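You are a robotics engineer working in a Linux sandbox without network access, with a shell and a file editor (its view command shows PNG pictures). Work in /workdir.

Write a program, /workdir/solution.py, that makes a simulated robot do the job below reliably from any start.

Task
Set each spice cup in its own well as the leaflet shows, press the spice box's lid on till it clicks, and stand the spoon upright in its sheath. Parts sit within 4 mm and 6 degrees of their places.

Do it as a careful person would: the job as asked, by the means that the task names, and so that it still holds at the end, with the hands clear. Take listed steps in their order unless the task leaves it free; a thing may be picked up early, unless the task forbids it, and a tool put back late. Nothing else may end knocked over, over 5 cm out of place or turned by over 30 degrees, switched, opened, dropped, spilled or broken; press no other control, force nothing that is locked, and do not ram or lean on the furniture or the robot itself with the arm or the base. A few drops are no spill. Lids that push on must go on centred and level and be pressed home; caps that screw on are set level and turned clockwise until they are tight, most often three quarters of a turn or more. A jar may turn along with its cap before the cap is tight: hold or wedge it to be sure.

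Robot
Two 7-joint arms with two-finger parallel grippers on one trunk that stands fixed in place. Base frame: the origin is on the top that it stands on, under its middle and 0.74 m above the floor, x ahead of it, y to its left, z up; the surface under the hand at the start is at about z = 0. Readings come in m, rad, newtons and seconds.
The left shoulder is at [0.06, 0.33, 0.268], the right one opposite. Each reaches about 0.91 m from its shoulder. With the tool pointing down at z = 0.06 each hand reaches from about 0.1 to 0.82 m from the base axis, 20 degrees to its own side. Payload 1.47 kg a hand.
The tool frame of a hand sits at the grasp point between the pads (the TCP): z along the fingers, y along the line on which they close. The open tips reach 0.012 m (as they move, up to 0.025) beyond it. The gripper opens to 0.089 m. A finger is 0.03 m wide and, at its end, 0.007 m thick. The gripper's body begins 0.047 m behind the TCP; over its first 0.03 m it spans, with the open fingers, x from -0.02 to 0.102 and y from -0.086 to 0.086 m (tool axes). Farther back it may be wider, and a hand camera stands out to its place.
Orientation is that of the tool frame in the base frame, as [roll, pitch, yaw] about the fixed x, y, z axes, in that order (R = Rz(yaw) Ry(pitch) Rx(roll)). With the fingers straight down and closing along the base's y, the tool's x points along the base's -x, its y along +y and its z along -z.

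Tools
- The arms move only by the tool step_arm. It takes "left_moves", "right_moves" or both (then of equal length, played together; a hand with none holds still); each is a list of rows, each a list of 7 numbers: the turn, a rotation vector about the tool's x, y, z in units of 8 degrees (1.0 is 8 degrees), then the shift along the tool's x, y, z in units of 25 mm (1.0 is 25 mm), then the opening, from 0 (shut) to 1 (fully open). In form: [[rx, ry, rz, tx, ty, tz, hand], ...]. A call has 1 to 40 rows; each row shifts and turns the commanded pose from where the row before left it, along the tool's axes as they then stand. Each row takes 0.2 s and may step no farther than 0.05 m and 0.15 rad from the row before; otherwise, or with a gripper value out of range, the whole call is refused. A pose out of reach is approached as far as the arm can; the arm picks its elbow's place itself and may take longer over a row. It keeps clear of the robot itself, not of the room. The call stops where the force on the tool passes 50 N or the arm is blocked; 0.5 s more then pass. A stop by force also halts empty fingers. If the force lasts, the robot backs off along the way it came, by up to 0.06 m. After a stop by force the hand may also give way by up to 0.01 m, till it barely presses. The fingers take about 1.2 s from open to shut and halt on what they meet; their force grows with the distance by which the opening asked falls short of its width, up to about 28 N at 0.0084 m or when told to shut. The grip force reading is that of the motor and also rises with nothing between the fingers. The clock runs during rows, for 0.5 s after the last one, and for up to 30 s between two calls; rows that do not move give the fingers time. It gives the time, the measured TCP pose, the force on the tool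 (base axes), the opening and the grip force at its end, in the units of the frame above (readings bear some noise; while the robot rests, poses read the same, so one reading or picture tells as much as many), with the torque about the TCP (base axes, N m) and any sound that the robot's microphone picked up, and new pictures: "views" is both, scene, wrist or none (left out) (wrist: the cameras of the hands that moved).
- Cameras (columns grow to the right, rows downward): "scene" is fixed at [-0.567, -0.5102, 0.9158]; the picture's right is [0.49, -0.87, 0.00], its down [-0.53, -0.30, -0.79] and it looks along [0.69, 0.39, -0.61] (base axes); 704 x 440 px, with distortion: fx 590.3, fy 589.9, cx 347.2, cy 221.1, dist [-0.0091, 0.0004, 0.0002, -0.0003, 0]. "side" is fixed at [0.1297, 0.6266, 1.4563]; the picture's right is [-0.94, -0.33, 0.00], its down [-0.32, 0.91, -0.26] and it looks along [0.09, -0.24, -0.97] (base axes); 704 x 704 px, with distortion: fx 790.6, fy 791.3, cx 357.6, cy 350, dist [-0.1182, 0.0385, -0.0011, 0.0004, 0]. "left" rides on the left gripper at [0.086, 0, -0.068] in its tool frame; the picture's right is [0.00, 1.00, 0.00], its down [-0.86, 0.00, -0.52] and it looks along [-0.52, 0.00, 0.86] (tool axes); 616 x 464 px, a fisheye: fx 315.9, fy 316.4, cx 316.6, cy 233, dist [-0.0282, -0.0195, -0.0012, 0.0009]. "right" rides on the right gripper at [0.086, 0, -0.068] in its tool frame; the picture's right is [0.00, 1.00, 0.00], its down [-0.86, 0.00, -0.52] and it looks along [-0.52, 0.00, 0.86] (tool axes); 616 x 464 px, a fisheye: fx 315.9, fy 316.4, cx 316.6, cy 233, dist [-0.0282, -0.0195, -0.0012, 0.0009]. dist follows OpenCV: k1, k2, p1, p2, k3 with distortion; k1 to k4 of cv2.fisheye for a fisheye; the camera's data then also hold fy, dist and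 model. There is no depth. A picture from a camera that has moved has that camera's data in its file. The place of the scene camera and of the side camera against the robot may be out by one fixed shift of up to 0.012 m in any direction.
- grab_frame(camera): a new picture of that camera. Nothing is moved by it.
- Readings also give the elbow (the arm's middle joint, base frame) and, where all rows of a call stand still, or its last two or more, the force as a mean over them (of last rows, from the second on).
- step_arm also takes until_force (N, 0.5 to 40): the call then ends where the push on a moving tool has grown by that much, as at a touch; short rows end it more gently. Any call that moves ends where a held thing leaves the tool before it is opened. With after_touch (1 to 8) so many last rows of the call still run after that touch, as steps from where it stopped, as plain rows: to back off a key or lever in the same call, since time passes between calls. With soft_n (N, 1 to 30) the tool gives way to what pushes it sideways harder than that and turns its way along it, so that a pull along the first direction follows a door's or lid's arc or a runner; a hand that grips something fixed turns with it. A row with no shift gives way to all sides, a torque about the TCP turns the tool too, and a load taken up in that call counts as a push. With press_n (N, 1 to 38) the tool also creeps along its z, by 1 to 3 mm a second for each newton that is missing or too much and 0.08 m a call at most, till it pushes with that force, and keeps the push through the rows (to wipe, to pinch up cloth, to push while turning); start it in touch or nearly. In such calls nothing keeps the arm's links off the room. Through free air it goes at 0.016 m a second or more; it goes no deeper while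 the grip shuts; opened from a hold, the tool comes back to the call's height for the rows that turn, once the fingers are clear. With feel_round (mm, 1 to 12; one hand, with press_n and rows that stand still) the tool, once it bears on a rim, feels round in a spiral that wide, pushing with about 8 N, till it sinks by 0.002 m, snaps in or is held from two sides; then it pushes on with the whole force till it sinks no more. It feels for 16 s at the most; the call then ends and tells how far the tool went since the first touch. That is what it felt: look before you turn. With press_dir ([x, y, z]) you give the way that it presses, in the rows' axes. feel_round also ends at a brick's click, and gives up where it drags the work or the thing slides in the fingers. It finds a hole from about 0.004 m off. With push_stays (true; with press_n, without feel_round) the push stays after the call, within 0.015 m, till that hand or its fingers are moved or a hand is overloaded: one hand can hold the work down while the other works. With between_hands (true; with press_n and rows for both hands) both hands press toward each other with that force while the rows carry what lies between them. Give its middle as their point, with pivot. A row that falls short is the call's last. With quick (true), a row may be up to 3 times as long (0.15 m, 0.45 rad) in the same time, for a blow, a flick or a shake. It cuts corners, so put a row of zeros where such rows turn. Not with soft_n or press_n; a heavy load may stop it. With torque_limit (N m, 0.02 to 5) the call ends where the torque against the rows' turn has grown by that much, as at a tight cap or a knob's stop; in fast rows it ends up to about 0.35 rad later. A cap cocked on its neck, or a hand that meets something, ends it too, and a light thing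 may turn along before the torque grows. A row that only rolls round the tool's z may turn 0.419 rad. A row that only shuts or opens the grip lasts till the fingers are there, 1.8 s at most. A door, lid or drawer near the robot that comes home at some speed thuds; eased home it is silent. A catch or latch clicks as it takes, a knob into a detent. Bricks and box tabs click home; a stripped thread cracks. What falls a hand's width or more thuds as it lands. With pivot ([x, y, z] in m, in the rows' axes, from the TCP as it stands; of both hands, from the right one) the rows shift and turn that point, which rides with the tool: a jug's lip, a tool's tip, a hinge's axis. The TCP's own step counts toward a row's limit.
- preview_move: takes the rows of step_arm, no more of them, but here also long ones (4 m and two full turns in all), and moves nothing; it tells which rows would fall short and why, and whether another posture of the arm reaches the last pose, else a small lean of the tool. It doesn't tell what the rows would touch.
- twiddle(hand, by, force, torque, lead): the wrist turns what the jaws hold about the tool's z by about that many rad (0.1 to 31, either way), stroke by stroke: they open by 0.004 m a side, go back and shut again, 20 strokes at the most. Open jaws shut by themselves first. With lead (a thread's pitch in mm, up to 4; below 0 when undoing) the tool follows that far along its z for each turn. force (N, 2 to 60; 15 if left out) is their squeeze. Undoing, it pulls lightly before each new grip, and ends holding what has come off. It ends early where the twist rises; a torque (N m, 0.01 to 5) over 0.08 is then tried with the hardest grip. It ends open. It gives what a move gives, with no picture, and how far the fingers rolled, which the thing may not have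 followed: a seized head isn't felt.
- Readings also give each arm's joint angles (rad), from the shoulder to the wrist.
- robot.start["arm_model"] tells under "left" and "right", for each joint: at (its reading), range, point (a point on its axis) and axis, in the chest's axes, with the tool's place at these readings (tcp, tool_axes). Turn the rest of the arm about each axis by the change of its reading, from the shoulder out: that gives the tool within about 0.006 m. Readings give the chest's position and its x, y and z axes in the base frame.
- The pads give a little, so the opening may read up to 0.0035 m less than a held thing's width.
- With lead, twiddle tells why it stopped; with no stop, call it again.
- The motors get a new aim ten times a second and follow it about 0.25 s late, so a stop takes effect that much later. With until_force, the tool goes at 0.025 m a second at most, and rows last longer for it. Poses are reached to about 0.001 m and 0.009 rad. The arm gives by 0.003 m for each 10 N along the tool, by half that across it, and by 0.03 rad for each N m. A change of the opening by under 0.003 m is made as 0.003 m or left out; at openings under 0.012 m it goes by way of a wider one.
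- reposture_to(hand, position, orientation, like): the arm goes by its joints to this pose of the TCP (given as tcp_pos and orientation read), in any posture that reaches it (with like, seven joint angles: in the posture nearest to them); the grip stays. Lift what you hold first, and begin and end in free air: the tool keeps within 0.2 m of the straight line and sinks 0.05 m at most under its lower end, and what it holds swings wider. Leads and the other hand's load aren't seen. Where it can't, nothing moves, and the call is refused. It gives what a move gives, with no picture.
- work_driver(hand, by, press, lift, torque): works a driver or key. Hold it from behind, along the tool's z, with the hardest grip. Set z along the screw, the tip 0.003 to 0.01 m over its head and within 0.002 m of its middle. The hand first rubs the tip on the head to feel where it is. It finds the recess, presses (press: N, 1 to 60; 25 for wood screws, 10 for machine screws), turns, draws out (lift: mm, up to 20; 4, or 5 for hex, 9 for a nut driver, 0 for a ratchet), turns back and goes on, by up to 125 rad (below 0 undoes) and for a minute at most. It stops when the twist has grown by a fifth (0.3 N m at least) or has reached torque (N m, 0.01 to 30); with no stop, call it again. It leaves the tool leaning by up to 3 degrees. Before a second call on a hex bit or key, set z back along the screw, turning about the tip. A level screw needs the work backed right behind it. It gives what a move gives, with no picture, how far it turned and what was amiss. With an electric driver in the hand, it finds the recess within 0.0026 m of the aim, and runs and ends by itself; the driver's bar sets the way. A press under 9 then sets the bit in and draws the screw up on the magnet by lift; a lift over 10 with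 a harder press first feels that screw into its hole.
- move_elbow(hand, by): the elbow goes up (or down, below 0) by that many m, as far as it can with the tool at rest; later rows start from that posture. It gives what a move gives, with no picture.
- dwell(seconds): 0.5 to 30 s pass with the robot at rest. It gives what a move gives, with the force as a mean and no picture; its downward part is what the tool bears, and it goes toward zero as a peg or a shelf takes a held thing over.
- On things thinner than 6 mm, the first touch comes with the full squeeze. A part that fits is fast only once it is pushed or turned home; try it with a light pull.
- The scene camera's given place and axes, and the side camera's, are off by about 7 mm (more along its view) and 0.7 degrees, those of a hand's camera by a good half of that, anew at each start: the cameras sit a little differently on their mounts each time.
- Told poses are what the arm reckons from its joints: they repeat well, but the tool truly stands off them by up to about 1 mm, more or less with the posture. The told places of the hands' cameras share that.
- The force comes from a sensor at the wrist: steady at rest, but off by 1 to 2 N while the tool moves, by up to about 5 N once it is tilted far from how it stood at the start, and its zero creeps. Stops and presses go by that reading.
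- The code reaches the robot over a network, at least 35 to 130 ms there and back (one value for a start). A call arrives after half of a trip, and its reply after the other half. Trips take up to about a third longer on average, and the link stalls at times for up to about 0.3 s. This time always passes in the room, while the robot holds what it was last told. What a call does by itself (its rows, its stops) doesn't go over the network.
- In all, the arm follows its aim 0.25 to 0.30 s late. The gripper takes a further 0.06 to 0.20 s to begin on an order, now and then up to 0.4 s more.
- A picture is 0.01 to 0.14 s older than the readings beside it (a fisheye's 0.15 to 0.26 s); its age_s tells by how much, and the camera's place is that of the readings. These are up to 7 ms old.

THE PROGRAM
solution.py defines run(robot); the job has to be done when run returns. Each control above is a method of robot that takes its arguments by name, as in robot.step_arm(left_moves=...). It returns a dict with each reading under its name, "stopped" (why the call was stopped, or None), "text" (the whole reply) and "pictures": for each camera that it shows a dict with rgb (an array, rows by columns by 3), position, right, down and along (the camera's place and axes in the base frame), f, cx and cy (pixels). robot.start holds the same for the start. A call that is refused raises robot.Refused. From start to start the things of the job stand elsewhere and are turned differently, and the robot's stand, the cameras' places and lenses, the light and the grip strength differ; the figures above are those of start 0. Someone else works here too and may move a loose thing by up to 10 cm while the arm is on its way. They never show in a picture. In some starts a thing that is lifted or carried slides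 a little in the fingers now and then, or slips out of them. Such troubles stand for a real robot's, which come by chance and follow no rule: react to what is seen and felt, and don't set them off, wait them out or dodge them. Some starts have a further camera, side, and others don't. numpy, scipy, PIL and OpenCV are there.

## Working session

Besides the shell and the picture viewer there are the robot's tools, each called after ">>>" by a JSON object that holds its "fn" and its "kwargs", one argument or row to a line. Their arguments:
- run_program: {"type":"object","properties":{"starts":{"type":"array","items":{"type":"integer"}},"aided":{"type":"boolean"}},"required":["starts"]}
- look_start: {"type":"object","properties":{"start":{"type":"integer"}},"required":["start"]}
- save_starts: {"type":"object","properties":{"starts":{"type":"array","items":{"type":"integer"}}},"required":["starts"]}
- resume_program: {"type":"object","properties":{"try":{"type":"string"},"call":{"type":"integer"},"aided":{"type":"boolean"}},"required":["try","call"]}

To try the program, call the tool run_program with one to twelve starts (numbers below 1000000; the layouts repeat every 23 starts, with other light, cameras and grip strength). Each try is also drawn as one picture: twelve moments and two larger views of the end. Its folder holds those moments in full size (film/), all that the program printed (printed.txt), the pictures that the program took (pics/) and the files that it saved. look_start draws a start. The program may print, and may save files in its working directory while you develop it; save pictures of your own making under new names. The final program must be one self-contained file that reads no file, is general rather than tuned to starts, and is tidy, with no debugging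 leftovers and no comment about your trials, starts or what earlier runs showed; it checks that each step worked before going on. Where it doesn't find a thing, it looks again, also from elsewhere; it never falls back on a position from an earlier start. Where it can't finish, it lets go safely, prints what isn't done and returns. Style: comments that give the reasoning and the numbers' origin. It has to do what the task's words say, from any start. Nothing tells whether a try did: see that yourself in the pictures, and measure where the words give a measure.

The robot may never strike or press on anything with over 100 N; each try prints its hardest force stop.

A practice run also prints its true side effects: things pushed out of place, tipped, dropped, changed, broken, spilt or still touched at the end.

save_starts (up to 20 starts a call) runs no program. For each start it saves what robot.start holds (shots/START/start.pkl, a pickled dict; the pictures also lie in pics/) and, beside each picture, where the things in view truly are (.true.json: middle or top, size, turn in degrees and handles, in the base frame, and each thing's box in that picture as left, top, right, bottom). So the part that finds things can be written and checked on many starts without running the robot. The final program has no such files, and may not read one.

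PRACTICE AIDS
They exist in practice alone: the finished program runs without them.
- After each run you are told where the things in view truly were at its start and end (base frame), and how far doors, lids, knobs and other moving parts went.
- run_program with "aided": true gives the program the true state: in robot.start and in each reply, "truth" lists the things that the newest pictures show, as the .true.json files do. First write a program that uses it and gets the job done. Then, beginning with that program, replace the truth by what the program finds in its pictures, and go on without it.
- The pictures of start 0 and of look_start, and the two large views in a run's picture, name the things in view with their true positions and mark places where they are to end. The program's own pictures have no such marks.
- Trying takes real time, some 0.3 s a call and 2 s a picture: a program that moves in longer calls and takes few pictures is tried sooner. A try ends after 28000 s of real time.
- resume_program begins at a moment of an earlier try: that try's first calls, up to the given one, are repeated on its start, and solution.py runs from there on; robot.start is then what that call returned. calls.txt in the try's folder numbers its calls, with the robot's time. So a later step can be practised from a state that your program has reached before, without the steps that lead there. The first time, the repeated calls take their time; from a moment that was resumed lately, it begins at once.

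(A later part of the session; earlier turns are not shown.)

```bash
cd /workdir && wc -l src/* && cat build.sh && cat src/a_head.py src/b_view.py
```

```text
  124 src/a_head.py
  225 src/b_view.py
  145 src/c_find.py
  250 src/d_arm.py
  185 src/e_table.py
  417 src/f_job.py
 1346 total
#!/bin/bash
cd /workdir
python - "$@" <<'P'
import glob,sys
parts=[open(f).read().strip('\n') for f in sorted(glob.glob('src/[a-z]_*.py'))]
if 'dev' in sys.argv:
    d=open('tmp/dev.py').read().strip('\n')
    if len(sys.argv)>2:
        import pickle,base64
        S=pickle.load(open(f'runs/{sys.argv[2]}/snaps.pkl','rb')); print(list(S))
        d=d.replace('_STATE = None','_STATE = '+repr(base64.b64encode(S[int(sys.argv[3])])))
    parts.append(d)
open('solution.py','w').write('\n\n\n'.join(parts)+'\n')
P
python -c "import ast;ast.parse(open('/workdir/solution.py').read())"; wc -l solution.py
"""Fill the spice box as its leaflet shows, press its lid on and stand the spoon in its sheath.

The hand cameras find everything. Their mounts are first calibrated on the box, and each part is
then measured again just before it is taken, while it is held and after it is let go, by fitting
its known shape to the picture. Lengths are in m and angles in rad, in the base frame. A part's
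place is six numbers: the middle of its foot, its turn, and its tilts about x and y.
"""
from collections import namedtuple
from contextlib import suppress
from copy import copy
from functools import partial

import cv2
import numpy as np
from scipy.ndimage import distance_transform_edt, gaussian_filter1d, map_coordinates, maximum_filter
from scipy.optimize import least_squares, linear_sum_assignment, minimize
from scipy.spatial.transform import Rotation

DEG = np.pi / 180

# The leaflet's steps in their order. Well 0 is the one next to the sheath and the others follow
# anticlockwise, as in its picture "from above"; None is the middle well.
WELLS = {"salt": None, "chilli": 1, "turmeric": 0, "mustard seed": 3, "cardamom": 2,
         "cumin": 5, "coriander": 4}

# Colours as log(red/green), log(blue/green) and log brightness, each less that of the table top
# in the same picture, which cancels the camera's exposure and colour cast.
SPICE_TINTS = {"salt": (0.24, 0.12, 0.78), "chilli": (1.2, 0.02, -0.12),
               "turmeric": (0.55, -1.0, 0.41), "mustard seed": (0.33, 0.11, -0.58),
               "cardamom": (0.03, -0.49, 0.19), "cumin": (0.52, -0.19, -0.15),
               "coriander": (0.35, -0.19, 0.5)}
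WOOD_TINT = (0.55, -0.26)
GREY_TINT = np.array([0.22, 0.13])

# Sizes of the parts, measured in calibrated pictures and by touch.
CUP_R, CUP_H, CUP_RIM = 0.026, 0.042, (0.0253, 0.0263)  # the rim's crest and its outer edge
WELL_PITCH, WELL_R, WELL_TOP = 0.064, 0.0279, 0.022
BOX_R, RIM_R, RIM_TOP = 0.103, 0.0976, 0.0305
SHEATH_OUT, SHEATH_R, SHEATH_HOLE_R, SHEATH_TOP = 0.121, 0.011, 0.0081, 0.0405
FLOOR = 0.004  # of the wells, the sheath and the hole in the spoon's stand
LID_R, LID_RING, LID_H, KNOB_R, KNOB_TOP = 0.105, (0.0877, 0.1026), 0.0317, 0.014, 0.054
LID_REST, LID_HOME = 0.0235, 0.022  # its foot's height, loose on the box and after the click
STAND_HALF, STAND_H = 0.0217, 0.028
HANDLE_R, HANDLE_L, SPOON_L = 0.0045, 0.0775, 0.101
BOWL_HALF_W, BOWL_HALF_L, BOWL_FACE, BOWL_DEPTH = 0.0093, 0.012, -0.002, 0.0055

# The hand. The fingers swing on a linkage, so their tips pass the TCP by more as they close.
FULL_OPENING = 0.089
TIP_BY_WIDTH = ([0.0, 0.022, 0.053, 0.067, 0.089], [0.0245, 0.025, 0.0226, 0.0196, 0.0125])
FINGER_HALF, TIP_THICK = 0.015, 0.007
TIP_LENGTH, FINGER_THICK = 0.009, 0.0125  # behind its thin tip a finger steps out to this


class Setback(Exception):
    """A step went amiss in a way that a new try may mend."""


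class Unseen(Setback):
    """A held part cannot be made out in the picture."""


class Slip(Setback):
    def __init__(self, name, place):
        super().__init__(f"the {name} slipped out of the fingers")
        self.name, self.place = name, place


def unit(angle):
    return np.stack([np.cos(angle), np.sin(angle)], -1)


def wrap(angle):
    return (angle + np.pi) % (2 * np.pi) - np.pi


def distance(a, b):
    """Distance on the table's plane."""
    return np.linalg.norm(np.asarray(a)[..., :2] - np.asarray(b)[..., :2], axis=-1)


def tip_reach(width):
    return float(np.interp(width, *TIP_BY_WIDTH))


def upright(centre, height=0.0, turn=0.0):
    return np.array([*centre[:2], height, turn, 0.0, 0.0])


def frame(place):
    """The origin and the axes of a part at that place."""
    return place[:3], Rotation.from_euler("zxy", place[3:6]).as_matrix()


def put(points, origin, axes):
    return origin + points @ axes.T


def well_centre(box, well):
    """The box's turn is the direction of its sheath."""
    return box[:2] + (0 if well is None else WELL_PITCH * unit(box[3] + well * 60 * DEG))


def sheath_centre(box):
    return box[:2] + SHEATH_OUT * unit(box[3])


def ring(radius, height, centre=(0.0, 0.0), count=None):
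    """Points round a level circle, anticlockwise from above."""
    count = count or int(np.clip(radius * 1800, 32, 120))
    spokes = radius * unit(np.arange(count) * 2 * np.pi / count)
    return np.c_[centre[:2] + spokes, np.full(count, height)]


def disc(radius, height, centre=(0.0, 0.0)):
    return np.vstack([ring(radius * part, height, centre, 12) for part in (0.35, 0.7, 1.0)])


def cylinder(radius, bottom, top, centre=(0.0, 0.0)):
    return np.vstack([ring(radius, height, centre, 16) for height in (bottom, top)])


def block(xs, ys, zs):
    """Points throughout a block, as the grid of the given coordinates."""
    return np.stack(np.meshgrid(xs, ys, zs), -1).reshape(-1, 3)

# ------------------------------------------------------------------------------------ pictures

class View:
    """One picture of a hand camera, with what is needed to measure in it.

    The camera's pose comes from that of the TCP and from mount, its place and rotation vector in
    the tool's axes. mount is the hand's own array, so a calibration also improves older pictures.
    """

    def __init__(self, picture, mount, tcp, axes, width):
        self.picture, self.mount, self.tcp, self.axes = picture, mount, tcp, axes
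        rgb = np.asarray(picture["rgb"], np.float32)
        self.layers = {"grey": rgb.mean(2), "white": rgb.min(2)}
        self.clear = self._mask_hand(width)
        light = np.log(self.layers["grey"] + 4)  # the 4 keeps noise in black from counting
        self.layers["grain"] = (cv2.GaussianBlur(light, (0, 0), 1)
                                - cv2.GaussianBlur(light, (0, 0), 3))

        soft = cv2.GaussianBlur(rgb, (0, 0), 1.0) + 4
        tint = np.log(np.dstack([soft[..., 0] / soft[..., 1], soft[..., 2] / soft[..., 1],
                                 soft.mean(2)]))
        green = (self.clear & (tint[..., 0] < -0.1) & (tint[..., 1] > -0.4)
                 & (tint[..., 0] + tint[..., 1] < -0.24))
        self.tint = tint - np.median(tint[green if green.sum() > 500 else self.clear], 0)
        # Glare takes the table's colour part of the way to grey, but never off that line.
        greyness = self.tint[..., :2] @ GREY_TINT / (GREY_TINT @ GREY_TINT)
        aside = np.linalg.norm(self.tint[..., :2] - greyness[..., None] * GREY_TINT, axis=2)
        self.layers["table"] = (np.clip((0.8 - greyness) / 0.25, 0, 1)
                                * np.clip((0.2 - aside) / 0.08, 0, 1)).astype(np.float32)
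        # From -1 to 1, with 0 halfway between the warmth (red over blue) of table and wood.
        warmth = (self.tint[..., 0] - self.tint[..., 1]) / (WOOD_TINT[0] - WOOD_TINT[1])
        self.layers["wood"] = np.clip(4 * warmth - 2, -1, 1)

    @property
    def eye(self):
        return put(self.mount[:3], self.tcp, self.axes)

    def project(self, points, mount=None):
        """Pixels (column, row) of points, by OpenCV's fisheye model."""
        mount = self.mount if mount is None else mount
        lens = self.picture
        seen = (points - self.tcp) @ self.axes - mount[:3]
        seen = seen @ Rotation.from_rotvec(mount[3:]).as_matrix()
        off = np.maximum(np.hypot(seen[..., 0], seen[..., 1]), 1e-9)
        angle = np.arctan2(off, seen[..., 2])
        bent = np.minimum(angle, 1.3)  # the polynomial folds back beyond the lens's field
        scale = angle * np.polyval([*lens["dist"][3::-1], 1], bent ** 2) / off
        return seen[..., :2] * scale[..., None] * [lens["f"], lens["fy"]] + [lens["cx"], lens["cy"]]

    def unmasked(self):
        """The same picture for measuring a held part, which may come right up to the fingers."""
        view = copy(self)
        view.clear = np.ones_like(self.clear)
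        return view

    def masked(self, bodies, clear=None):
        """The clear pixels, less those covered by convex bodies (each given by points)."""
        mask = (self.clear if clear is None else clear).astype(np.uint8)
        for body in bodies:
            cv2.fillConvexPoly(mask, cv2.convexHull(self.project(body).astype(np.int32)), 0)
        return mask > 0

    def _mask_hand(self, width):
        """Pixels that show neither the hand nor the black corners outside the lens's circle."""
        rows, columns = np.indices(self.layers["grey"].shape)
        lens = self.picture
        inside = np.hypot(columns - lens["cx"], rows - lens["cy"]) < 0.96 * lens["f"]
        inside &= rows < lens["cy"] + 0.56 * lens["f"]  # the hand's body fills the rest
        tip, bodies = tip_reach(width), []
        for side in (1, -1):
            # Fingertip, finger and linkage as (outer thickness, front, back), 3 mm oversize.
            for out, front, back in ((0.010, 0.003, -0.021), (0.017, -0.018, -0.05),
                                     (0.05, -0.04, -0.07)):
                part = block([-0.018, 0.018], side * (width / 2 + np.array([-0.002, out])),
                             [tip + front, tip + back])
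                bodies.append(put(part, self.tcp, self.axes))
        return self.masked(bodies, inside)

    def values(self, layer, pixels, order=1):
        return map_coordinates(layer, [pixels[..., 1], pixels[..., 0]], order=order, cval=0)

    def tint_at(self, points):
        """The median colour at those of the points that are in view; None if most are not."""
        pixels = self.project(points)
        shown = self.values(self.clear, pixels, 0)
        if shown.mean() < 0.5:
            return None
        columns, rows = pixels[shown].round().astype(int).T
        return np.median(self.tint[rows, columns], 0)


# An edge is a closed loop of points, the layer to look in and what the layer does there going
# outward: "rise", "fall", "step" (either of them) or "ridge" (a thin bright line).
Edge = namedtuple("Edge", "points layer kind")
Fit = namedtuple("Fit", "x quality shown")


def match_edge(view, edge, pixels, clear, reach):
    """Search across a projected edge, by up to reach pixels, for where the picture has it.

    Returns for each point the outward direction, the pixel found, whether the point is in view
    and whether an edge was there.
    """
    along = np.roll(pixels, -1, 0) - np.roll(pixels, 1, 0)
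    along /= np.linalg.norm(along, axis=1, keepdims=True) + 1e-9
    outward = np.c_[-along[:, 1], along[:, 0]]
    steps = np.arange(-reach - 3, reach + 3.01, 0.25)
    lines = pixels[:, None] + steps[:, None] * outward[:, None]
    profile = np.mean([view.values(view.layers[edge.layer], lines + s * along[:, None])
                       for s in (-1, 0, 1)], 0)
    if edge.kind == "ridge":
        answer = -16 * gaussian_filter1d(profile, 4, axis=1, order=2)
    else:
        slope = 4 * gaussian_filter1d(profile, 3, axis=1, order=1)
        answer = {"rise": slope, "fall": -slope, "step": abs(slope)}[edge.kind]
    peaks = (answer >= np.roll(answer, 1, 1)) & (answer >= np.roll(answer, -1, 1))
    nearness = np.exp(-0.5 * (steps / reach) ** 2) * (abs(steps) <= reach)
    rated = answer * peaks * nearness
    best, index = rated.argmax(1), np.arange(len(pixels))
    shown = view.values(clear, pixels, 0) & view.values(clear, lines[index, best], 0)
    # Noise alone gives up to about 1.5 grey levels a pixel.
    return outward, lines[index, best], shown, shown & (rated[index, best] > 1.5)


def fit_edges(views, edges, start, slack, place=frame, hidden=(), reaches=(8, 4, 2.5)):
    """Adjust the numbers x till a part's edges, put at place(x), lie on those in the pictures.

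    slack says how far each number may well be from its start, 0 to keep it. Six more numbers, if
    there are any, are the camera's mount. What lies behind the hidden bodies is left out. The
    quality is the share of the points in view that end within a pixel of an edge.
    """
    start, slack = np.array(start, float), np.array(slack, float)
    scale = np.diag(slack)[slack > 0]
    masks = [view.masked(hidden) for view in views]
    points = np.vstack([edge.points for edge in edges])
    ends = np.cumsum([len(edge.points) for edge in edges])[:-1]

    def drawn(y):
        x = start + y @ scale
        placed = put(points, *place(x))
        return [view.project(placed, x[6:] if len(x) > 6 else None) for view in views]

    def misses(y, matches):
        return np.concatenate([((pixels - found) * outward).sum(1)[hit]
                               for pixels, (outward, found, _, hit) in zip(drawn(y), matches)])

    def terms(y, matches, noise):
        miss = misses(y, matches) / noise  # Cauchy's loss lets stray edges count for little
        return np.r_[np.sign(miss) * np.sqrt(np.log1p(miss ** 2)), y]

    y = np.zeros(len(scale))
    for reach in reaches:
        matches = []
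        for view, mask, pixels in zip(views, masks, drawn(y)):
            found = [match_edge(view, edge, loop, mask, reach)
                     for edge, loop in zip(edges, np.split(pixels, ends))]
            matches.append([np.concatenate(column) for column in zip(*found)])
        y = least_squares(terms, y, args=(matches, max(0.4, reach / 6)),
                          xtol=1e-4, ftol=1e-4, max_nfev=25).x
    shown = np.concatenate([match[2] for match in matches])
    quality = (abs(misses(y, matches)) < 1).sum() / max(shown.sum(), 1)
    return Fit(start + y @ scale, quality, shown.mean())


def fit_wood(views, bodies, start, slack, place=frame):
    """As fit_edges, but moves convex bodies to cover as much wood and as little else as they can.

    The quality is the share of wood in what they cover, less that in the fringe round it.
    """
    start, slack = np.array(start, float), np.array(slack, float)
    scale = np.diag(slack)[slack > 0]

    def covers(y):
        placed = place(start + y @ scale)
        for view in views:
            cover = np.zeros(view.clear.shape, np.uint8)
            for body in bodies:
                corners = (16 * view.project(put(body, *placed))).astype(np.int32)
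                cv2.fillConvexPoly(cover, cv2.convexHull(corners), 1, shift=4)
            yield view.layers["wood"], cover

    def misfit(y):
        gain = sum(cv2.mean(wood, cover)[0] * cv2.countNonZero(cover) for wood, cover in covers(y))
        return 10 * y @ y - gain  # going as far as the slack costs as much as ten pixels

    y = np.zeros(len(scale))
    for size in (1.0, 0.25):
        simplex = np.vstack([y, y + size * np.eye(len(y))])
        y = minimize(misfit, y, method="Nelder-Mead",
                     options={"initial_simplex": simplex, "xatol": 0.01, "fatol": 1}).x
    inside, outside = [], []
    for wood, cover in covers(y):
        inside.extend(wood[cover > 0] > 0)
        outside.extend(wood[cv2.dilate(cover, np.ones((9, 9))) > cv2.dilate(cover, None)] > 0)
    quality = np.mean(inside) - np.mean(outside) if inside and outside else 0.0
    return Fit(start + y @ scale, quality, 1.0)


def round_patches(view, height, inner, outer, cell):
    """Places, best first, where a band of radii (inner) is no table but a wider band (outer) is.

    The picture is laid flat on the plane at that height first, so that circles there are round.
    """
    eye = view.eye
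    span = 1.6 * (eye[2] - height)  # out to 58 degrees off the vertical; flatter views smear
    ticks = np.arange(-span, span, cell)
    grid = np.stack(np.meshgrid(eye[0] + ticks, eye[1] + ticks, indexing="ij"), -1)
    pixels = view.project(np.dstack([grid, np.full(grid.shape[:2], height)]))
    shown = view.values(view.clear, pixels, 0).astype(np.float32)
    table = view.values(view.layers["table"], pixels) * shown
    size = int(outer[1] / cell)
    radius = cell * np.hypot(*np.mgrid[-size:size + 1, -size:size + 1])

    def share(band):
        kernel = ((radius >= band[0]) & (radius <= band[1])).astype(np.float32)
        part, whole = (cv2.filter2D(layer, -1, kernel / kernel.sum(), borderType=0)
                       for layer in (table, shown))
        return part / np.maximum(whole, 1e-3), whole

    (within, seen), (around, _) = share(inner), share(outer)
    score = (around - within) * (seen > 0.55) * (distance(grid, eye) < span)
    score = cv2.GaussianBlur(score, (0, 0), 1.5)  # so that a flat peak has one highest cell
    peaks = (score == maximum_filter(score, 2 * size)) & (score > 0.25)
    return grid[peaks][np.argsort(-score[peaks])]
```

```bash
cd /workdir && cat src/c_find.py
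```

```text
# --------------------------------------------------------------------------- finding the parts

# A cup's rim is a bright line, but round the white salt only its outer edge shows.
CUP_RIMS = [Edge(ring(CUP_RIM[0], CUP_H), "white", "ridge"),
            Edge(ring(CUP_RIM[1], CUP_H), "white", "fall"),
            Edge(ring(CUP_RIM[1], CUP_H), "grey", "step")]
LID_EDGES = [Edge(ring(radius, LID_H), "white", kind)
             for radius, kind in zip(LID_RING, ("rise", "fall"))]
BOX_OUTLINE = Edge(ring(BOX_R - 0.001, RIM_TOP - 0.004), "white", "fall")
SHEATH_EDGE = Edge(ring(SHEATH_HOLE_R, SHEATH_TOP, (SHEATH_OUT, 0.0)), "grey", "rise")
CLOSED_BOX_EDGES = [SHEATH_EDGE, *(edge._replace(points=edge.points + [0, 0, LID_HOME])
                                   for edge in LID_EDGES)]
STAND_BODY = block(*[[-STAND_HALF, STAND_HALF]] * 2, [0.0, STAND_H])
# The handle with its rounded ends, and the bowl as half an ellipsoid with its back toward y.
SPOON_BODIES = [np.vstack([cylinder(HANDLE_R, 0.0025, HANDLE_L - 0.0025),
                           cylinder(HANDLE_R - 0.002, 0.0, HANDLE_L)]),
                np.vstack([ring(np.cos(rise), np.sin(rise), count=16) for rise in (0, 0.5, 1, 1.4)])
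                [:, [0, 2, 1]] * [BOWL_HALF_W, BOWL_DEPTH, BOWL_HALF_L]
                + [0.0, BOWL_FACE, SPOON_L - BOWL_HALF_L]]

SLIDES = [0.01, 0.01, 0, 0, 0, 0]  # the slack of a round thing that stands on the table
SLIDES_AND_TURNS = [0.01, 0.01, 0, 0.1, 0, 0]


def best_fit(fits, quality, shown=0.5):
    good = [fit for fit in fits if fit.quality > quality and fit.shown > shown]
    return max(good, key=lambda fit: fit.quality * fit.shown, default=None)


def fit_cup(view, start, slack, place=frame, rims=CUP_RIMS):
    return max((fit_edges([view], [rim], start, slack, place, reaches=(6, 3, 2.5)) for rim in rims),
               key=lambda fit: fit.quality)


def fit_lid(view, start, slack, place=frame):
    return fit_edges([view], LID_EDGES, start, slack, place)


def fit_spoon(view, start, slack, place=frame):
    return fit_wood([view], SPOON_BODIES, start, slack, place)


def fit_spoon_in_stand(view, start, slack):
    return fit_wood([view], [*SPOON_BODIES, STAND_BODY - [0, 0, FLOOR]], start, slack)


def fit_box(views, box, filled=(), hidden=(), slack=SLIDES_AND_TURNS, calibrate=False):
    """Fit the box by its rim, its sheath and its empty wells; to calibrate, the mount too."""
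    edges = [Edge(ring(WELL_R, WELL_TOP, well_centre(np.zeros(6), well)), "grey", "step")
             for well in WELLS.values() if well not in filled]
    edges += [Edge(ring(RIM_R, RIM_TOP), "white", "ridge"), SHEATH_EDGE]
    hidden = [*hidden, *(cylinder(CUP_R + 0.003, WELL_TOP, FLOOR + CUP_H, well_centre(box, well))
                         for well in filled)]
    if not calibrate:
        return fit_edges(views, edges, box, slack, hidden=hidden)
    # A hand's camera sits about 4 mm and 0.4 degrees off its told place.
    return fit_edges(views, edges, [*box, *views[0].mount], slack + [0.004] * 3 + [0.4 * DEG] * 3,
                     hidden=hidden, reaches=(12, 8, 4, 2.5))


def sheath_turns(view, foot):
    """The directions from the box's foot in which the picture may show the black sheath."""
    turns = np.arange(0, 360, 2) * DEG
    tints = [view.tint_at(disc(0.8 * SHEATH_R, foot[2] + 0.9 * SHEATH_TOP, spot))
             for spot in foot[:2] + SHEATH_OUT * unit(turns)]
    light = np.array([np.nan if tint is None else tint[2] for tint in tints])
    # The sheath has under two thirds of the brightness of the table 12 degrees to each side.
    dark = np.nan_to_num(np.minimum(np.roll(light, 6), np.roll(light, -6)) - light)
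    return turns[(dark == maximum_filter(dark, 21, mode="wrap")) & (dark > 0.4)]


def spot_box(view, filled=(), hidden=()):
    """Search the picture for a disc of the box's size with the sheath at its side."""
    fits = []
    for centre in round_patches(view, RIM_TOP, (0.05, 0.095), (0.108, 0.125), 0.004)[:3]:
        # Its height is left free to take up the error of a camera that is not calibrated yet.
        foot = fit_edges([view], [BOX_OUTLINE], upright(centre), [0.01] * 3 + [0] * 3,
                         hidden=hidden, reaches=(20, 10, 5)).x
        for turn in sheath_turns(view, foot):
            fit = fit_box([view], upright(foot, turn=turn), filled, hidden, calibrate=True)
            if abs(fit.x[3] - turn) < 8 * DEG:
                fits.append(fit._replace(x=fit.x[:6]))
    return best_fit(fits, 0.68, 0.3 if filled else 0.5)


def spot_closed_box(view, hidden=()):
    lid = spot_lid(view, LID_HOME)
    turns = sheath_turns(view, upright(lid.x)) if lid else []
    return best_fit([fit_edges([view], CLOSED_BOX_EDGES, upright(lid.x, turn=turn),
                               SLIDES_AND_TURNS, hidden=hidden) for turn in turns], 0.65)


def spice_gap(tint, name):
    """How far a colour is from that of a spice.

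    Brightness counts less, as it changes with shade, and so does the last of a vivid colour's
    weakest channel, which is mostly noise and glare.
    """
    tint, usual = (np.clip(each, -0.8, 0.9) for each in (tint, SPICE_TINTS[name]))
    return np.linalg.norm((tint - usual) * [1, 1, 0.4])


def spice_tint(view, cup):
    return view.tint_at(put(disc(0.6 * CUP_R, CUP_H - 0.002), *frame(cup)))


def spot_cups(view):
    """The cups that stand on the table, each as its place and the colour of its spice."""
    cups = []
    for centre in round_patches(view, CUP_H, (0, 0.022), (0.03, 0.04), 0.002):
        tint = spice_tint(view, upright(centre))
        if tint is not None and min(spice_gap(tint, name) for name in WELLS) < 0.4:
            fit = fit_cup(view, upright(centre), SLIDES, rims=CUP_RIMS[:2])
            tint = spice_tint(view, fit.x)
            # Other round things match a rim along three quarters of it at the most.
            if fit.quality > 0.8 and fit.shown > 0.6 and tint is not None:
                cups.append((fit.x, tint))
    return cups


def spot_lid(view, height=0.0):
    centres = round_patches(view, height + LID_H, LID_RING, (0.108, 0.125), 0.004)[:3]
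    # The box, which is as big, matches half of these edges at the most.
    return best_fit([fit_lid(view, upright(centre, height), SLIDES) for centre in centres], 0.65)


def fit_stand(views, stand):
    """Fit the stand with the spoon in it, whose bowl may face any of its four sides."""
    bodies = [STAND_BODY, *(body + [0, 0, FLOOR] for body in SPOON_BODIES)]
    stand = fit_wood(views, bodies, stand, [0.005, 0.005, 0, 0.4, 0, 0]).x
    fits = [fit_wood(views, bodies, upright(stand, turn=stand[3] + quarter * np.pi / 2),
                     [0.001, 0.001, 0, 0.03, 0, 0]) for quarter in range(4)]
    return max(fits, key=lambda fit: fit.quality)


def spot_stand(view, cups):
    """Brown spices are of the wood's colour, so the places of the cups are passed over."""
    fits = []
    for centre in round_patches(view, STAND_H, (0, 0.02), (0.035, 0.045), 0.002):
        tint = view.tint_at(disc(0.7 * STAND_HALF, STAND_H, centre))
        if (tint is not None and np.linalg.norm(tint[:2] - WOOD_TINT) < 0.25
                and all(distance(cup, centre) > 0.035 for cup in cups)):
            fits.append(fit_stand([view], upright(centre)))
    return best_fit(fits, 0.9)
```

```bash
cd /workdir && cat src/d_arm.py src/e_table.py
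```

```text
# ------------------------------------------------------------------------------------ the arms

# yaw is the direction of the hand's camera side; lean tilts the hand's body toward that side.
Pose = namedtuple("Pose", "x y z yaw lean", defaults=[0.0])

TRAVEL_Z = 0.17  # puts the fingertips 4 cm over the spoon, the tallest of the parts
# Heading, reach and height at which a hand is clear of the wall, the leaflet and the other arm.
REST = {"left": (60 * DEG, 0.28, 0.34), "right": (25 * DEG, 0.26, 0.34)}
# The arm as its arm_model gives it: upper arm, forearm and hand, each as (along, across).
UPPER_ARM, FOREARM, HAND = (0.293, 0.0525), (0.3425, 0.0775), (0.247, 0.076)
TWISTS = np.arange(-165, 166, 5) * DEG  # 10 degrees short of the last joint's stops


def tool_axes(yaw, lean):
    return Rotation.from_euler("yxz", [-lean, np.pi, yaw]).as_matrix()


def backed(pose, by):
    """The pose drawn back along the fingers."""
    return Pose(*(pose[:3] - by * tool_axes(pose.yaw, pose.lean)[:, 2]), pose.yaw, pose.lean)


class Arm:
    def __init__(self, robot, name):
        self.robot, self.name, self.reply = robot, name, robot.start
        model = robot.start["arm_model"][name]
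        self.shoulder = np.add(model["point"][0], robot.start["chest position"])
        self.handed = -np.sign(model["axis"][0][2])  # the sense in which joints 1 and 7 count
        told = robot.start["pictures"][name]
        camera = np.array([told["right"], told["down"], told["along"]]).T
        self.mount = np.r_[(told["position"] - self.read("tcp_pos")) @ self.axes,
                           Rotation.from_matrix(self.axes.T @ camera).as_rotvec()]
        self.opening = FULL_OPENING
        self.hold = None

    def read(self, reading):
        return np.array(self.reply[f"{self.name}_{reading}"])

    @property
    def axes(self):
        return Rotation.from_euler("xyz", self.read("orientation")).as_matrix()

    @property
    def pose(self):
        axes = self.axes
        return Pose(*self.read("tcp_pos"), np.arctan2(axes[0, 1], -axes[1, 1]),
                    np.arcsin(-axes[2, 0]))

    @property
    def foot(self):
        """Where the held part's foot is."""
        return self.hold.frame(self.read("tcp_pos"), self.axes)[0]

    def heading(self, place):
        return np.arctan2(place[1] - self.shoulder[1], place[0] - self.shoulder[0])

    def polar(self, pose):
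        """A pose as heading and reach from the shoulder, height, twist off the heading and lean."""
        heading = self.heading(pose)
        return np.array([heading, distance(pose, self.shoulder), pose.z,
                         wrap(pose.yaw - heading), pose.lean])

    def at(self, heading, reach, z, twist=0.0, lean=0.0):
        return Pose(*(self.shoulder[:2] + reach * unit(heading)), z, heading + twist, lean)

    def over(self, place, z, twist=0.0):
        """The upright pose nearest over a place at which the hand has room to turn right round.

        It then sweeps 0.135 m, which has to miss both the arm's own base and the mast's pole.
        """
        place = [max(place[0], 0.14), place[1]]
        return self.at(self.heading(place), max(distance(place, self.shoulder), 0.25), z, twist)

    def path(self, goal, step=0.03):
        """Poses up to the goal, on an arc round the arm's base and without winding the wrist."""
        start = self.polar(self.pose)
        wound = self.handed * self.read("joint angles")[6]
        start[3] = wound + wrap(start[3] - wound)
        way = self.polar(goal) - start
        length = np.linalg.norm([way[0] * (start[1] + max(way[1], 0)), way[1], way[2]])
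        count = int(np.ceil(max(1, length / step, np.hypot(way[0] + way[3], way[4]) / 0.12)))
        return [self.at(*(start + way * part)) for part in np.arange(1, count + 1) / count]

    def rows(self, poses):
        rows, tcp, axes = [], self.read("tcp_pos"), self.axes
        for pose in poses:
            aim = tool_axes(pose.yaw, pose.lean)
            turn = Rotation.from_matrix(axes.T @ aim).as_rotvec() / (8 * DEG)
            rows.append([*turn, *((pose[:3] - tcp) @ axes / 0.025), self.opening / FULL_OPENING])
            tcp, axes = np.array(pose[:3]), aim
        return np.array(rows).tolist()

    def reaches(self, poses):
        preview = self.robot.preview_move(**{f"{self.name}_moves": self.rows(poses)})
        return "fall short" not in preview["text"]

    def step(self, rows, **options):
        try:
            self.reply = self.robot.step_arm(**{f"{self.name}_moves": rows}, **options)
        except self.robot.Refused as refusal:
            raise Setback(f"a move was refused: {refusal}") from refusal
        if self.hold and ("left the tool" in (self.reply["stopped"] or "")
                          or self.read("grip_width") < 0.4 * self.hold.part.width):
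            name, place, self.hold = self.hold.name, upright(self.foot), None
            raise Slip(name, place)

    def go(self, goal, step=0.03):
        poses = self.path(goal, step)
        for first in range(0, len(poses), 40):
            self.step(self.rows(poses[first:first + 40]))
            if self.reply["stopped"]:
                raise Setback(f"the {self.name} arm was stopped: {self.reply['stopped']}")
        if np.linalg.norm(np.subtract(self.pose[:3], goal[:3])) > 0.006:
            raise Setback(f"the {self.name} arm fell short")

    def lift(self, by, step=0.015):
        self.go(self.pose._replace(z=self.pose.z + by), step)

    def feel(self, goal, force=4.0):
        """Creep toward the goal till something is touched; returns how far it still is."""
        self.step(self.rows(self.path(goal, 0.003)[:40]), until_force=force)
        return np.linalg.norm(np.subtract(self.pose[:3], goal[:3]))

    def grip(self, opening):
        self.opening = opening
        self.step([[0.0] * 6 + [opening / FULL_OPENING]])
        return float(self.read("grip_width"))

    def look(self):
        """A picture after a still row, since the picture is older than the pose given with it."""
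        self.step([[0.0] * 6 + [self.opening / FULL_OPENING]], views="wrist")
        return View(self.reply["pictures"][self.name], self.mount, self.read("tcp_pos"), self.axes,
                    float(self.read("grip_width")))

    def square_up(self):
        """With the hand upright, bring the elbow back into the vertical plane through it."""
        if max(abs(self.read("joint angles")[[2, 4]])) < 0.2:
            return
        heading, reach, z, twist, _ = self.polar(self.pose)
        out, up = reach - HAND[1], z + HAND[0] - self.shoulder[2]
        upper, fore, span = np.hypot(*UPPER_ARM), np.hypot(*FOREARM), np.hypot(out, up)
        at_shoulder, at_elbow = np.arccos(np.clip(
            [(upper ** 2 + span ** 2 - fore ** 2) / (2 * upper * span),
             (upper ** 2 + fore ** 2 - span ** 2) / (2 * upper * fore)], -1, 1))
        crank, fore_crank = np.arctan2(*UPPER_ARM[::-1]), np.arctan2(*FOREARM[::-1])
        pitch = np.pi / 2 - np.arctan2(up, out) - at_shoulder - crank
        bend = np.pi - at_elbow + crank + fore_crank
        joints = [-self.handed * heading, pitch, 0, bend, 0, np.pi - pitch - bend,
                  self.handed * twist]
        with suppress(self.robot.Refused):  # the arm then works on as it stands
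            self.reply = self.robot.reposture_to(
                hand=self.name, position=self.read("tcp_pos").tolist(),
                orientation=self.read("orientation").tolist(), like=np.array(joints).tolist())

    def rise(self, z=TRAVEL_Z):
        """Draw the hand back along its fingers, then out from the base and upright at height z."""
        if self.pose.z < z - 0.01:
            self.go(backed(self.pose, min(0.09, z - self.pose.z)), 0.02)
        _, _, height, twist, lean = self.polar(self.pose)
        goal = self.over(self.pose, max(height, z), twist)
        if abs(lean) > 3 * DEG or np.linalg.norm(np.subtract(goal[:3], self.pose[:3])) > 0.01:
            self.go(goal)

    def park(self):
        self.rise()
        self.go(self.at(*REST[self.name]), 0.04)
        self.square_up()


# A part that is carried: how to fit it, convex bodies that cover all of it that is not glass, its
# radius and height, how far above its foot the fingertips take it, the opening that they come
# with, the width that they then read, and the scatter in the measure of its swing in the hand.
Part = namedtuple("Part", "fit bodies radius height grip opening width scatter")
# 18 mm of a cup's wall are a firm hold and leave the fingertips 6 mm over the wells' plate.
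CUP = Part(fit_cup, [cylinder(CUP_R + 0.002, 0, CUP_H)], CUP_R, CUP_H, CUP_H - 0.018,
           0.07, 0.0505, 2 * DEG)
LID_SECTION = [(LID_RING[0] - 0.002, LID_H), (LID_R, LID_H), (LID_R, 0), (LID_R - 0.007, 0)]
LID = Part(fit_lid, [np.array([[*(r * unit((step + end) * 15 * DEG)), z] for r, z in LID_SECTION
                               for end in (0, 1)]) for step in range(24)],
           LID_R, KNOB_TOP, LID_H + 0.0035, 0.05, 0.0276, 0.8 * DEG)
# This puts the pads on the top of the handle, which is thicker than the bowl above it.
SPOON = Part(fit_spoon, SPOON_BODIES, BOWL_HALF_W, SPOON_L, 0.056, 0.04, 0.0096, 4 * DEG)


class Hold:
    """How a part sits in the hand.

    x is where its gripped point is in the tool's axes, its turn against the hand's yaw, its roll
    about the tool's x and the hand's lean at which it is upright.
    """

    def __init__(self, name, part, aside=0.0, turn=0.0, lean=0.0):
        self.name, self.part = name, part
        self.x = np.array([aside, 0, tip_reach(part.width), turn, 0, lean])
        self.grain = None

    def frame(self, tcp, axes, x=None):
        x = self.x if x is None else x
        own = axes @ tool_axes(0, x[5]).T @ Rotation.from_euler("zx", x[3:5]).as_matrix()
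        return put(x[:3], tcp, axes) - self.part.grip * own[:, 2], own

    def pose(self, foot, yaw):
        """The hand's pose that has the part upright with its foot at that point."""
        offset, _ = self.frame(np.zeros(3), tool_axes(yaw, self.x[5]))
        return Pose(*(foot[:3] - offset), yaw, self.x[5])

    def bodies(self, view):
        return [put(body, *self.frame(view.tcp, view.axes)) for body in self.part.bodies]

    def close_on(self, foot, view):
        """The fingers have just shut on the part, which stands at foot, and so have centred it."""
        self.x[:3] = (foot[:3] + [0, 0, self.part.grip] - view.tcp) @ view.axes * [1, 0, 1]
        self.x[5] = np.arcsin(-view.axes[2, 0])
        self.grain = self._grain(view, self.x)

    def measure(self, view):
        """Flat pads leave a part free to slide down along them and to swing about their line."""
        if self.part is CUP:
            x = self._follow_grain(view)
        else:
            fit = self.part.fit(view.unmasked(), self.x, [0.0005, 0.001, 0.004, 0, 0.01, 0.08],
                                lambda x: self.frame(view.tcp, view.axes, x))
            print("hold", self.name, ((fit.x - self.x) * 1e3).round(1), round(fit.quality, 2))
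            x = fit.x if fit.quality > 0.45 else None
        if x is None:
            raise Unseen(f"the {self.name} cannot be made out in the hand")
        if abs(x[2] - self.x[2]) > 0.0015 or abs(x[5] - self.x[5]) > self.part.scatter:
            print("MOVED in hand", self.name, ((x - self.x) * 1e3).round(1).tolist())
        self.x[2] = x[2]
        if abs(x[5] - self.x[5]) > self.part.scatter:
            self.x[5] = x[5]

    def _follow_grain(self, view):
        """The pads hide too much of a cup's rim, so it is followed by the grain of its spice."""
        def match(x):
            return np.corrcoef(self.grain, self._grain(view, x))[0, 1]

        # The grain matches itself by 0.45 or more, and by chance by up to 0.25.
        if match(self.x) > 0.45:
            return self.x
        best = max((self.x + [0, 0, slide, 0, 0, swing * DEG] for swing in np.arange(-12, 13, 1.5)
                    for slide in np.arange(-0.002, 0.014, 0.0004)), key=match)
        print("grain", round(match(self.x), 2), round(match(best), 2))
        return best if match(best) > 0.3 else None

    def _grain(self, view, x):
        patch = block(*[np.arange(-0.015, 0.015, 0.0007)] * 2, [CUP_H - 0.004])
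        return view.values(view.layers["grain"],
                           view.project(put(patch, *self.frame(view.tcp, view.axes, x))))

# ----------------------------------------------------------------------------------- the table

CELL = 0.005
GRID = np.stack(np.meshgrid(np.arange(-0.2, 1.05, CELL), np.arange(-0.6, 0.95, CELL),
                            indexing="ij"), -1)  # a little more than the hands reach


# The robot's mast as upright cylinders (x, y, radius, top): its foot, the two ends of the plate
# on that, and the pole, which leans back by 14 degrees.
MAST = [(0, 0, 0.045, 0.1), (0.05, 0, 0.037, 0.1), (-0.09, 0, 0.04, 0.1),
        *((-0.02 - 0.25 * (top - 0.2), 0, 0.025, top) for top in (0.2, 0.3, 0.4, 0.5))]


def hand_points(pose, width):
    """Points on the underside of the hand: fingertips, fingers, linkage, body and camera."""
    tip, across = tip_reach(width), np.array([-1, 1])
    along = [-FINGER_HALF, 0, FINGER_HALF]
    points = np.vstack([
        block(along, across * (width / 2 + TIP_THICK), [tip]),
        block(along, across * (width / 2 + FINGER_THICK), [tip - TIP_LENGTH]),
        block(along, across * (width / 2 + 0.035), [-0.03]),
        block(np.linspace(-0.02, 0.102, 7), np.linspace(-0.086, 0.086, 9), [-0.047]),
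        block([-0.045, 0.115], [-0.04, 0, 0.04], [-0.08])])
    return put(points, np.array(pose[:3]), tool_axes(pose.yaw, pose.lean))


class Table:
    """What is known of the table: the places of the parts and where it was seen to be bare."""

    def __init__(self):
        self.box = None
        self.loose = {}  # places of the cups, the lid, and the spoon in its stand or that alone
        self.seated = []  # the cups in their wells
        self.closed = False
        self.bare = np.zeros(GRID.shape[:2], bool)
        self.room = None

    @property
    def filled(self):
        return [WELLS[name] for name in self.seated]

    def lift(self, name):
        place = self.loose.pop(name)
        if name == "spoon":
            self.loose["stand"] = place

    def set_down(self, name, place):
        """The spoon is looked for in its stand first, wherever it was let go."""
        self.loose[name] = self.loose.pop("stand") if name == "spoon" else upright(place)

    def confirm_box(self, view, hidden=()):
        """Measure the box afresh; False if it is no longer where it was."""
        slack = [0.003, 0.003, 0, 0.01, 0, 0]
        if self.closed:
            fit = fit_edges([view], CLOSED_BOX_EDGES, self.box, slack, hidden=hidden)
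        else:
            fit = fit_box([view], self.box, self.filled, hidden, slack)
        print("box", ((fit.x - self.box) * 1e3).round(1), round(fit.quality, 2), round(fit.shown, 2))
        if fit.quality < 0.55 or distance(fit.x, self.box) > 0.004:
            return False
        self.box = fit.x
        return True

    def spot_box(self, view, hidden=()):
        """Search the whole picture for the box; says whether it was found."""
        fit = spot_closed_box(view, hidden) if self.closed else spot_box(view, self.filled, hidden)
        if fit:
            self.box = fit.x
        return bool(fit) and self.confirm_box(view, hidden)

    def posts(self, without=None):
        """The mast and the parts as upright cylinders (x, y, radius, top)."""
        posts = [*MAST, (*self.box[:2], BOX_R, RIM_TOP),
                 (*sheath_centre(self.box), SHEATH_R, SHEATH_TOP)]
        posts += [(*well_centre(self.box, well), CUP_R, FLOOR + CUP_H) for well in self.filled]
        stand = (np.sqrt(2) * STAND_HALF, STAND_H)
        sizes = {"lid": [(LID_R, LID_H), (KNOB_R, KNOB_TOP)], "stand": [stand],
                 "spoon": [stand, (BOWL_HALF_W, FLOOR + SPOON_L)]}
        if self.closed:
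            posts += [(*self.box[:2], radius, LID_REST + top) for radius, top in sizes["lid"]]
        for name, place in self.loose.items():
            if name != without:
                posts += [(*place[:2], *size) for size in sizes.get(name, [(CUP_R, CUP_H)])]
        return np.array(posts)

    def note(self, views, wanted=(*WELLS, "lid", "spoon")):
        """Take in what the pictures show; returns the names of the loose parts seen."""
        def slant(view, place):
            return distance(view.eye, place) / view.eye[2]

        sightings = sorted(((slant(view, place), place, tint) for view in views
                            for place, tint in spot_cups(view)
                            if distance(place, self.box) > BOX_R), key=lambda each: each[0])
        cups = []  # each cup's place comes from its steepest view, its colour from them all
        for _, place, _ in sightings:
            if all(distance(place, other) > CUP_R for other, _ in cups):
                tints = [tint for _, at, tint in sightings if distance(at, place) < CUP_R]
                cups.append((place, np.median(tints, 0)))
        seen = self._name_cups(cups)

        finders = {"lid": spot_lid, "spoon": lambda view: spot_stand(view, [at for at, _ in cups])}
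        for name in set(finders) & set(wanted):
            fits = [(view, fit.x) for view in views if (fit := finders[name](view))
                    and distance(fit.x, self.box) > BOX_R]
            if fits:
                seen[name] = min(fits, key=lambda each: slant(*each))[1]
        self.loose.update(seen)
        self._map_bare(views)
        return set(seen)

    def _name_cups(self, cups):
        """Match cups to spices, one each, by colour; a cup that has not moved tends to its name."""
        names = [name for name in WELLS if name not in self.seated]
        if not cups or not names:
            return {}
        gaps = np.array([[spice_gap(tint, name) for name in names] for _, tint in cups])
        moved = np.array([[name in self.loose and distance(place, self.loose[name]) > CUP_R
                           for name in names] for place, _ in cups])
        return {names[column]: cups[row][0]
                for row, column in zip(*linear_sum_assignment(gaps + 0.1 * moved))
                if gaps[row, column] < 0.4}

    def _map_bare(self, views):
        """Whatever is neither table nor a known part (leaflet, jar, robot) counts as tall."""
        for view in views:
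            pixels = view.project(np.dstack([GRID, np.zeros(GRID.shape[:2])]))
            self.bare |= ((view.values(view.layers["table"], pixels) > 0.5)
                          & view.values(view.clear, pixels, 0)
                          & (distance(GRID, view.eye) < 1.6 * view.eye[2]))
        for *centre, radius, _ in self.posts():
            self.bare |= distance(GRID, centre) < radius + 0.01
        # Specks and slivers under 35 mm across are shadows and glints.
        bare = cv2.morphologyEx(self.bare.astype(np.uint8), cv2.MORPH_CLOSE, np.ones((7, 7))) > 0
        self.room = CELL * (distance_transform_edt(bare) - distance_transform_edt(~bare))

    def room_at(self, points):
        """Distance to the nearest tall thing; below zero inside it."""
        cells = (points[..., :2] - GRID[0, 0]) / CELL
        return map_coordinates(self.room, [cells[..., 0], cells[..., 1]], order=1, mode="nearest")

    def crowding(self, points, without=None, margins=(0.015, 0.04)):
        """A cost for coming nearer to parts and to tall things than the margins.

        It is 1 at touching a part. Tall things count less, as most of them lean away.
        """
        posts = self.posts(without)
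        gaps = np.maximum(distance(points[:, None], posts) - posts[:, 2],
                          points[:, None, 2] - posts[:, 3])
        near, tall = (max(0.0, 1 - gap.min() / margin) ** 2
                      for gap, margin in zip((gaps, self.room_at(points)), margins))
        return near + 0.15 * tall

    def clear_height(self, path, radius):
        """The height for the foot of a part that is carried along these points.

        It clears by 12 mm whatever the part draws near to, and always the height of a cup, in
        case one was moved into the way. No higher, so that a part that slips has not far to fall.
        """
        posts = self.posts()
        gaps = distance(np.array(path)[:, None], posts) - posts[:, 2] - radius
        near = gaps.min(0) < np.clip(gaps[0] - 0.002, 0.005, 0.03)
        return max([FLOOR + CUP_H, *posts[near, 3]]) + 0.012

    def free_spot(self, arm, radius, near):
        """The nearest place on the arm's side where its upright hand can set down such a part."""
        spots = GRID[::2, ::2].reshape(-1, 2)
        posts = self.posts()
        gap = (distance(spots[:, None], posts) - posts[:, 2]).min(1) - radius
        reach = distance(spots, arm.shoulder)
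        lack = sum(np.maximum(0, want) for want in
                   (0.05 - gap, radius + 0.07 - self.room_at(spots), 0.25 - reach, reach - 0.6,
                    0.16 - spots[:, 0], -np.sign(arm.shoulder[1]) * spots[:, 1] - 0.05))
        return spots[np.argmin(20 * lack + distance(spots, near))]

    def finger_room(self, pose, width):
        """The least gap from fingers that are down in the box to its rim or to a cup in it."""
        tips, fingers = (put(block(np.linspace(-FINGER_HALF, FINGER_HALF, 7),
                                   np.array([-1, 1]) * (width / 2 + thick), [0]),
                             np.array(pose[:3]), tool_axes(pose.yaw, 0))
                         for thick in (TIP_THICK, FINGER_THICK))
        # RIM_R is the middle of a wall that is 3 mm thick.
        return min([RIM_R - 0.0015 - distance(tips, self.box).max(),
                    *(distance(fingers, well_centre(self.box, well)).min() - CUP_R
                      for well in self.filled)])
```

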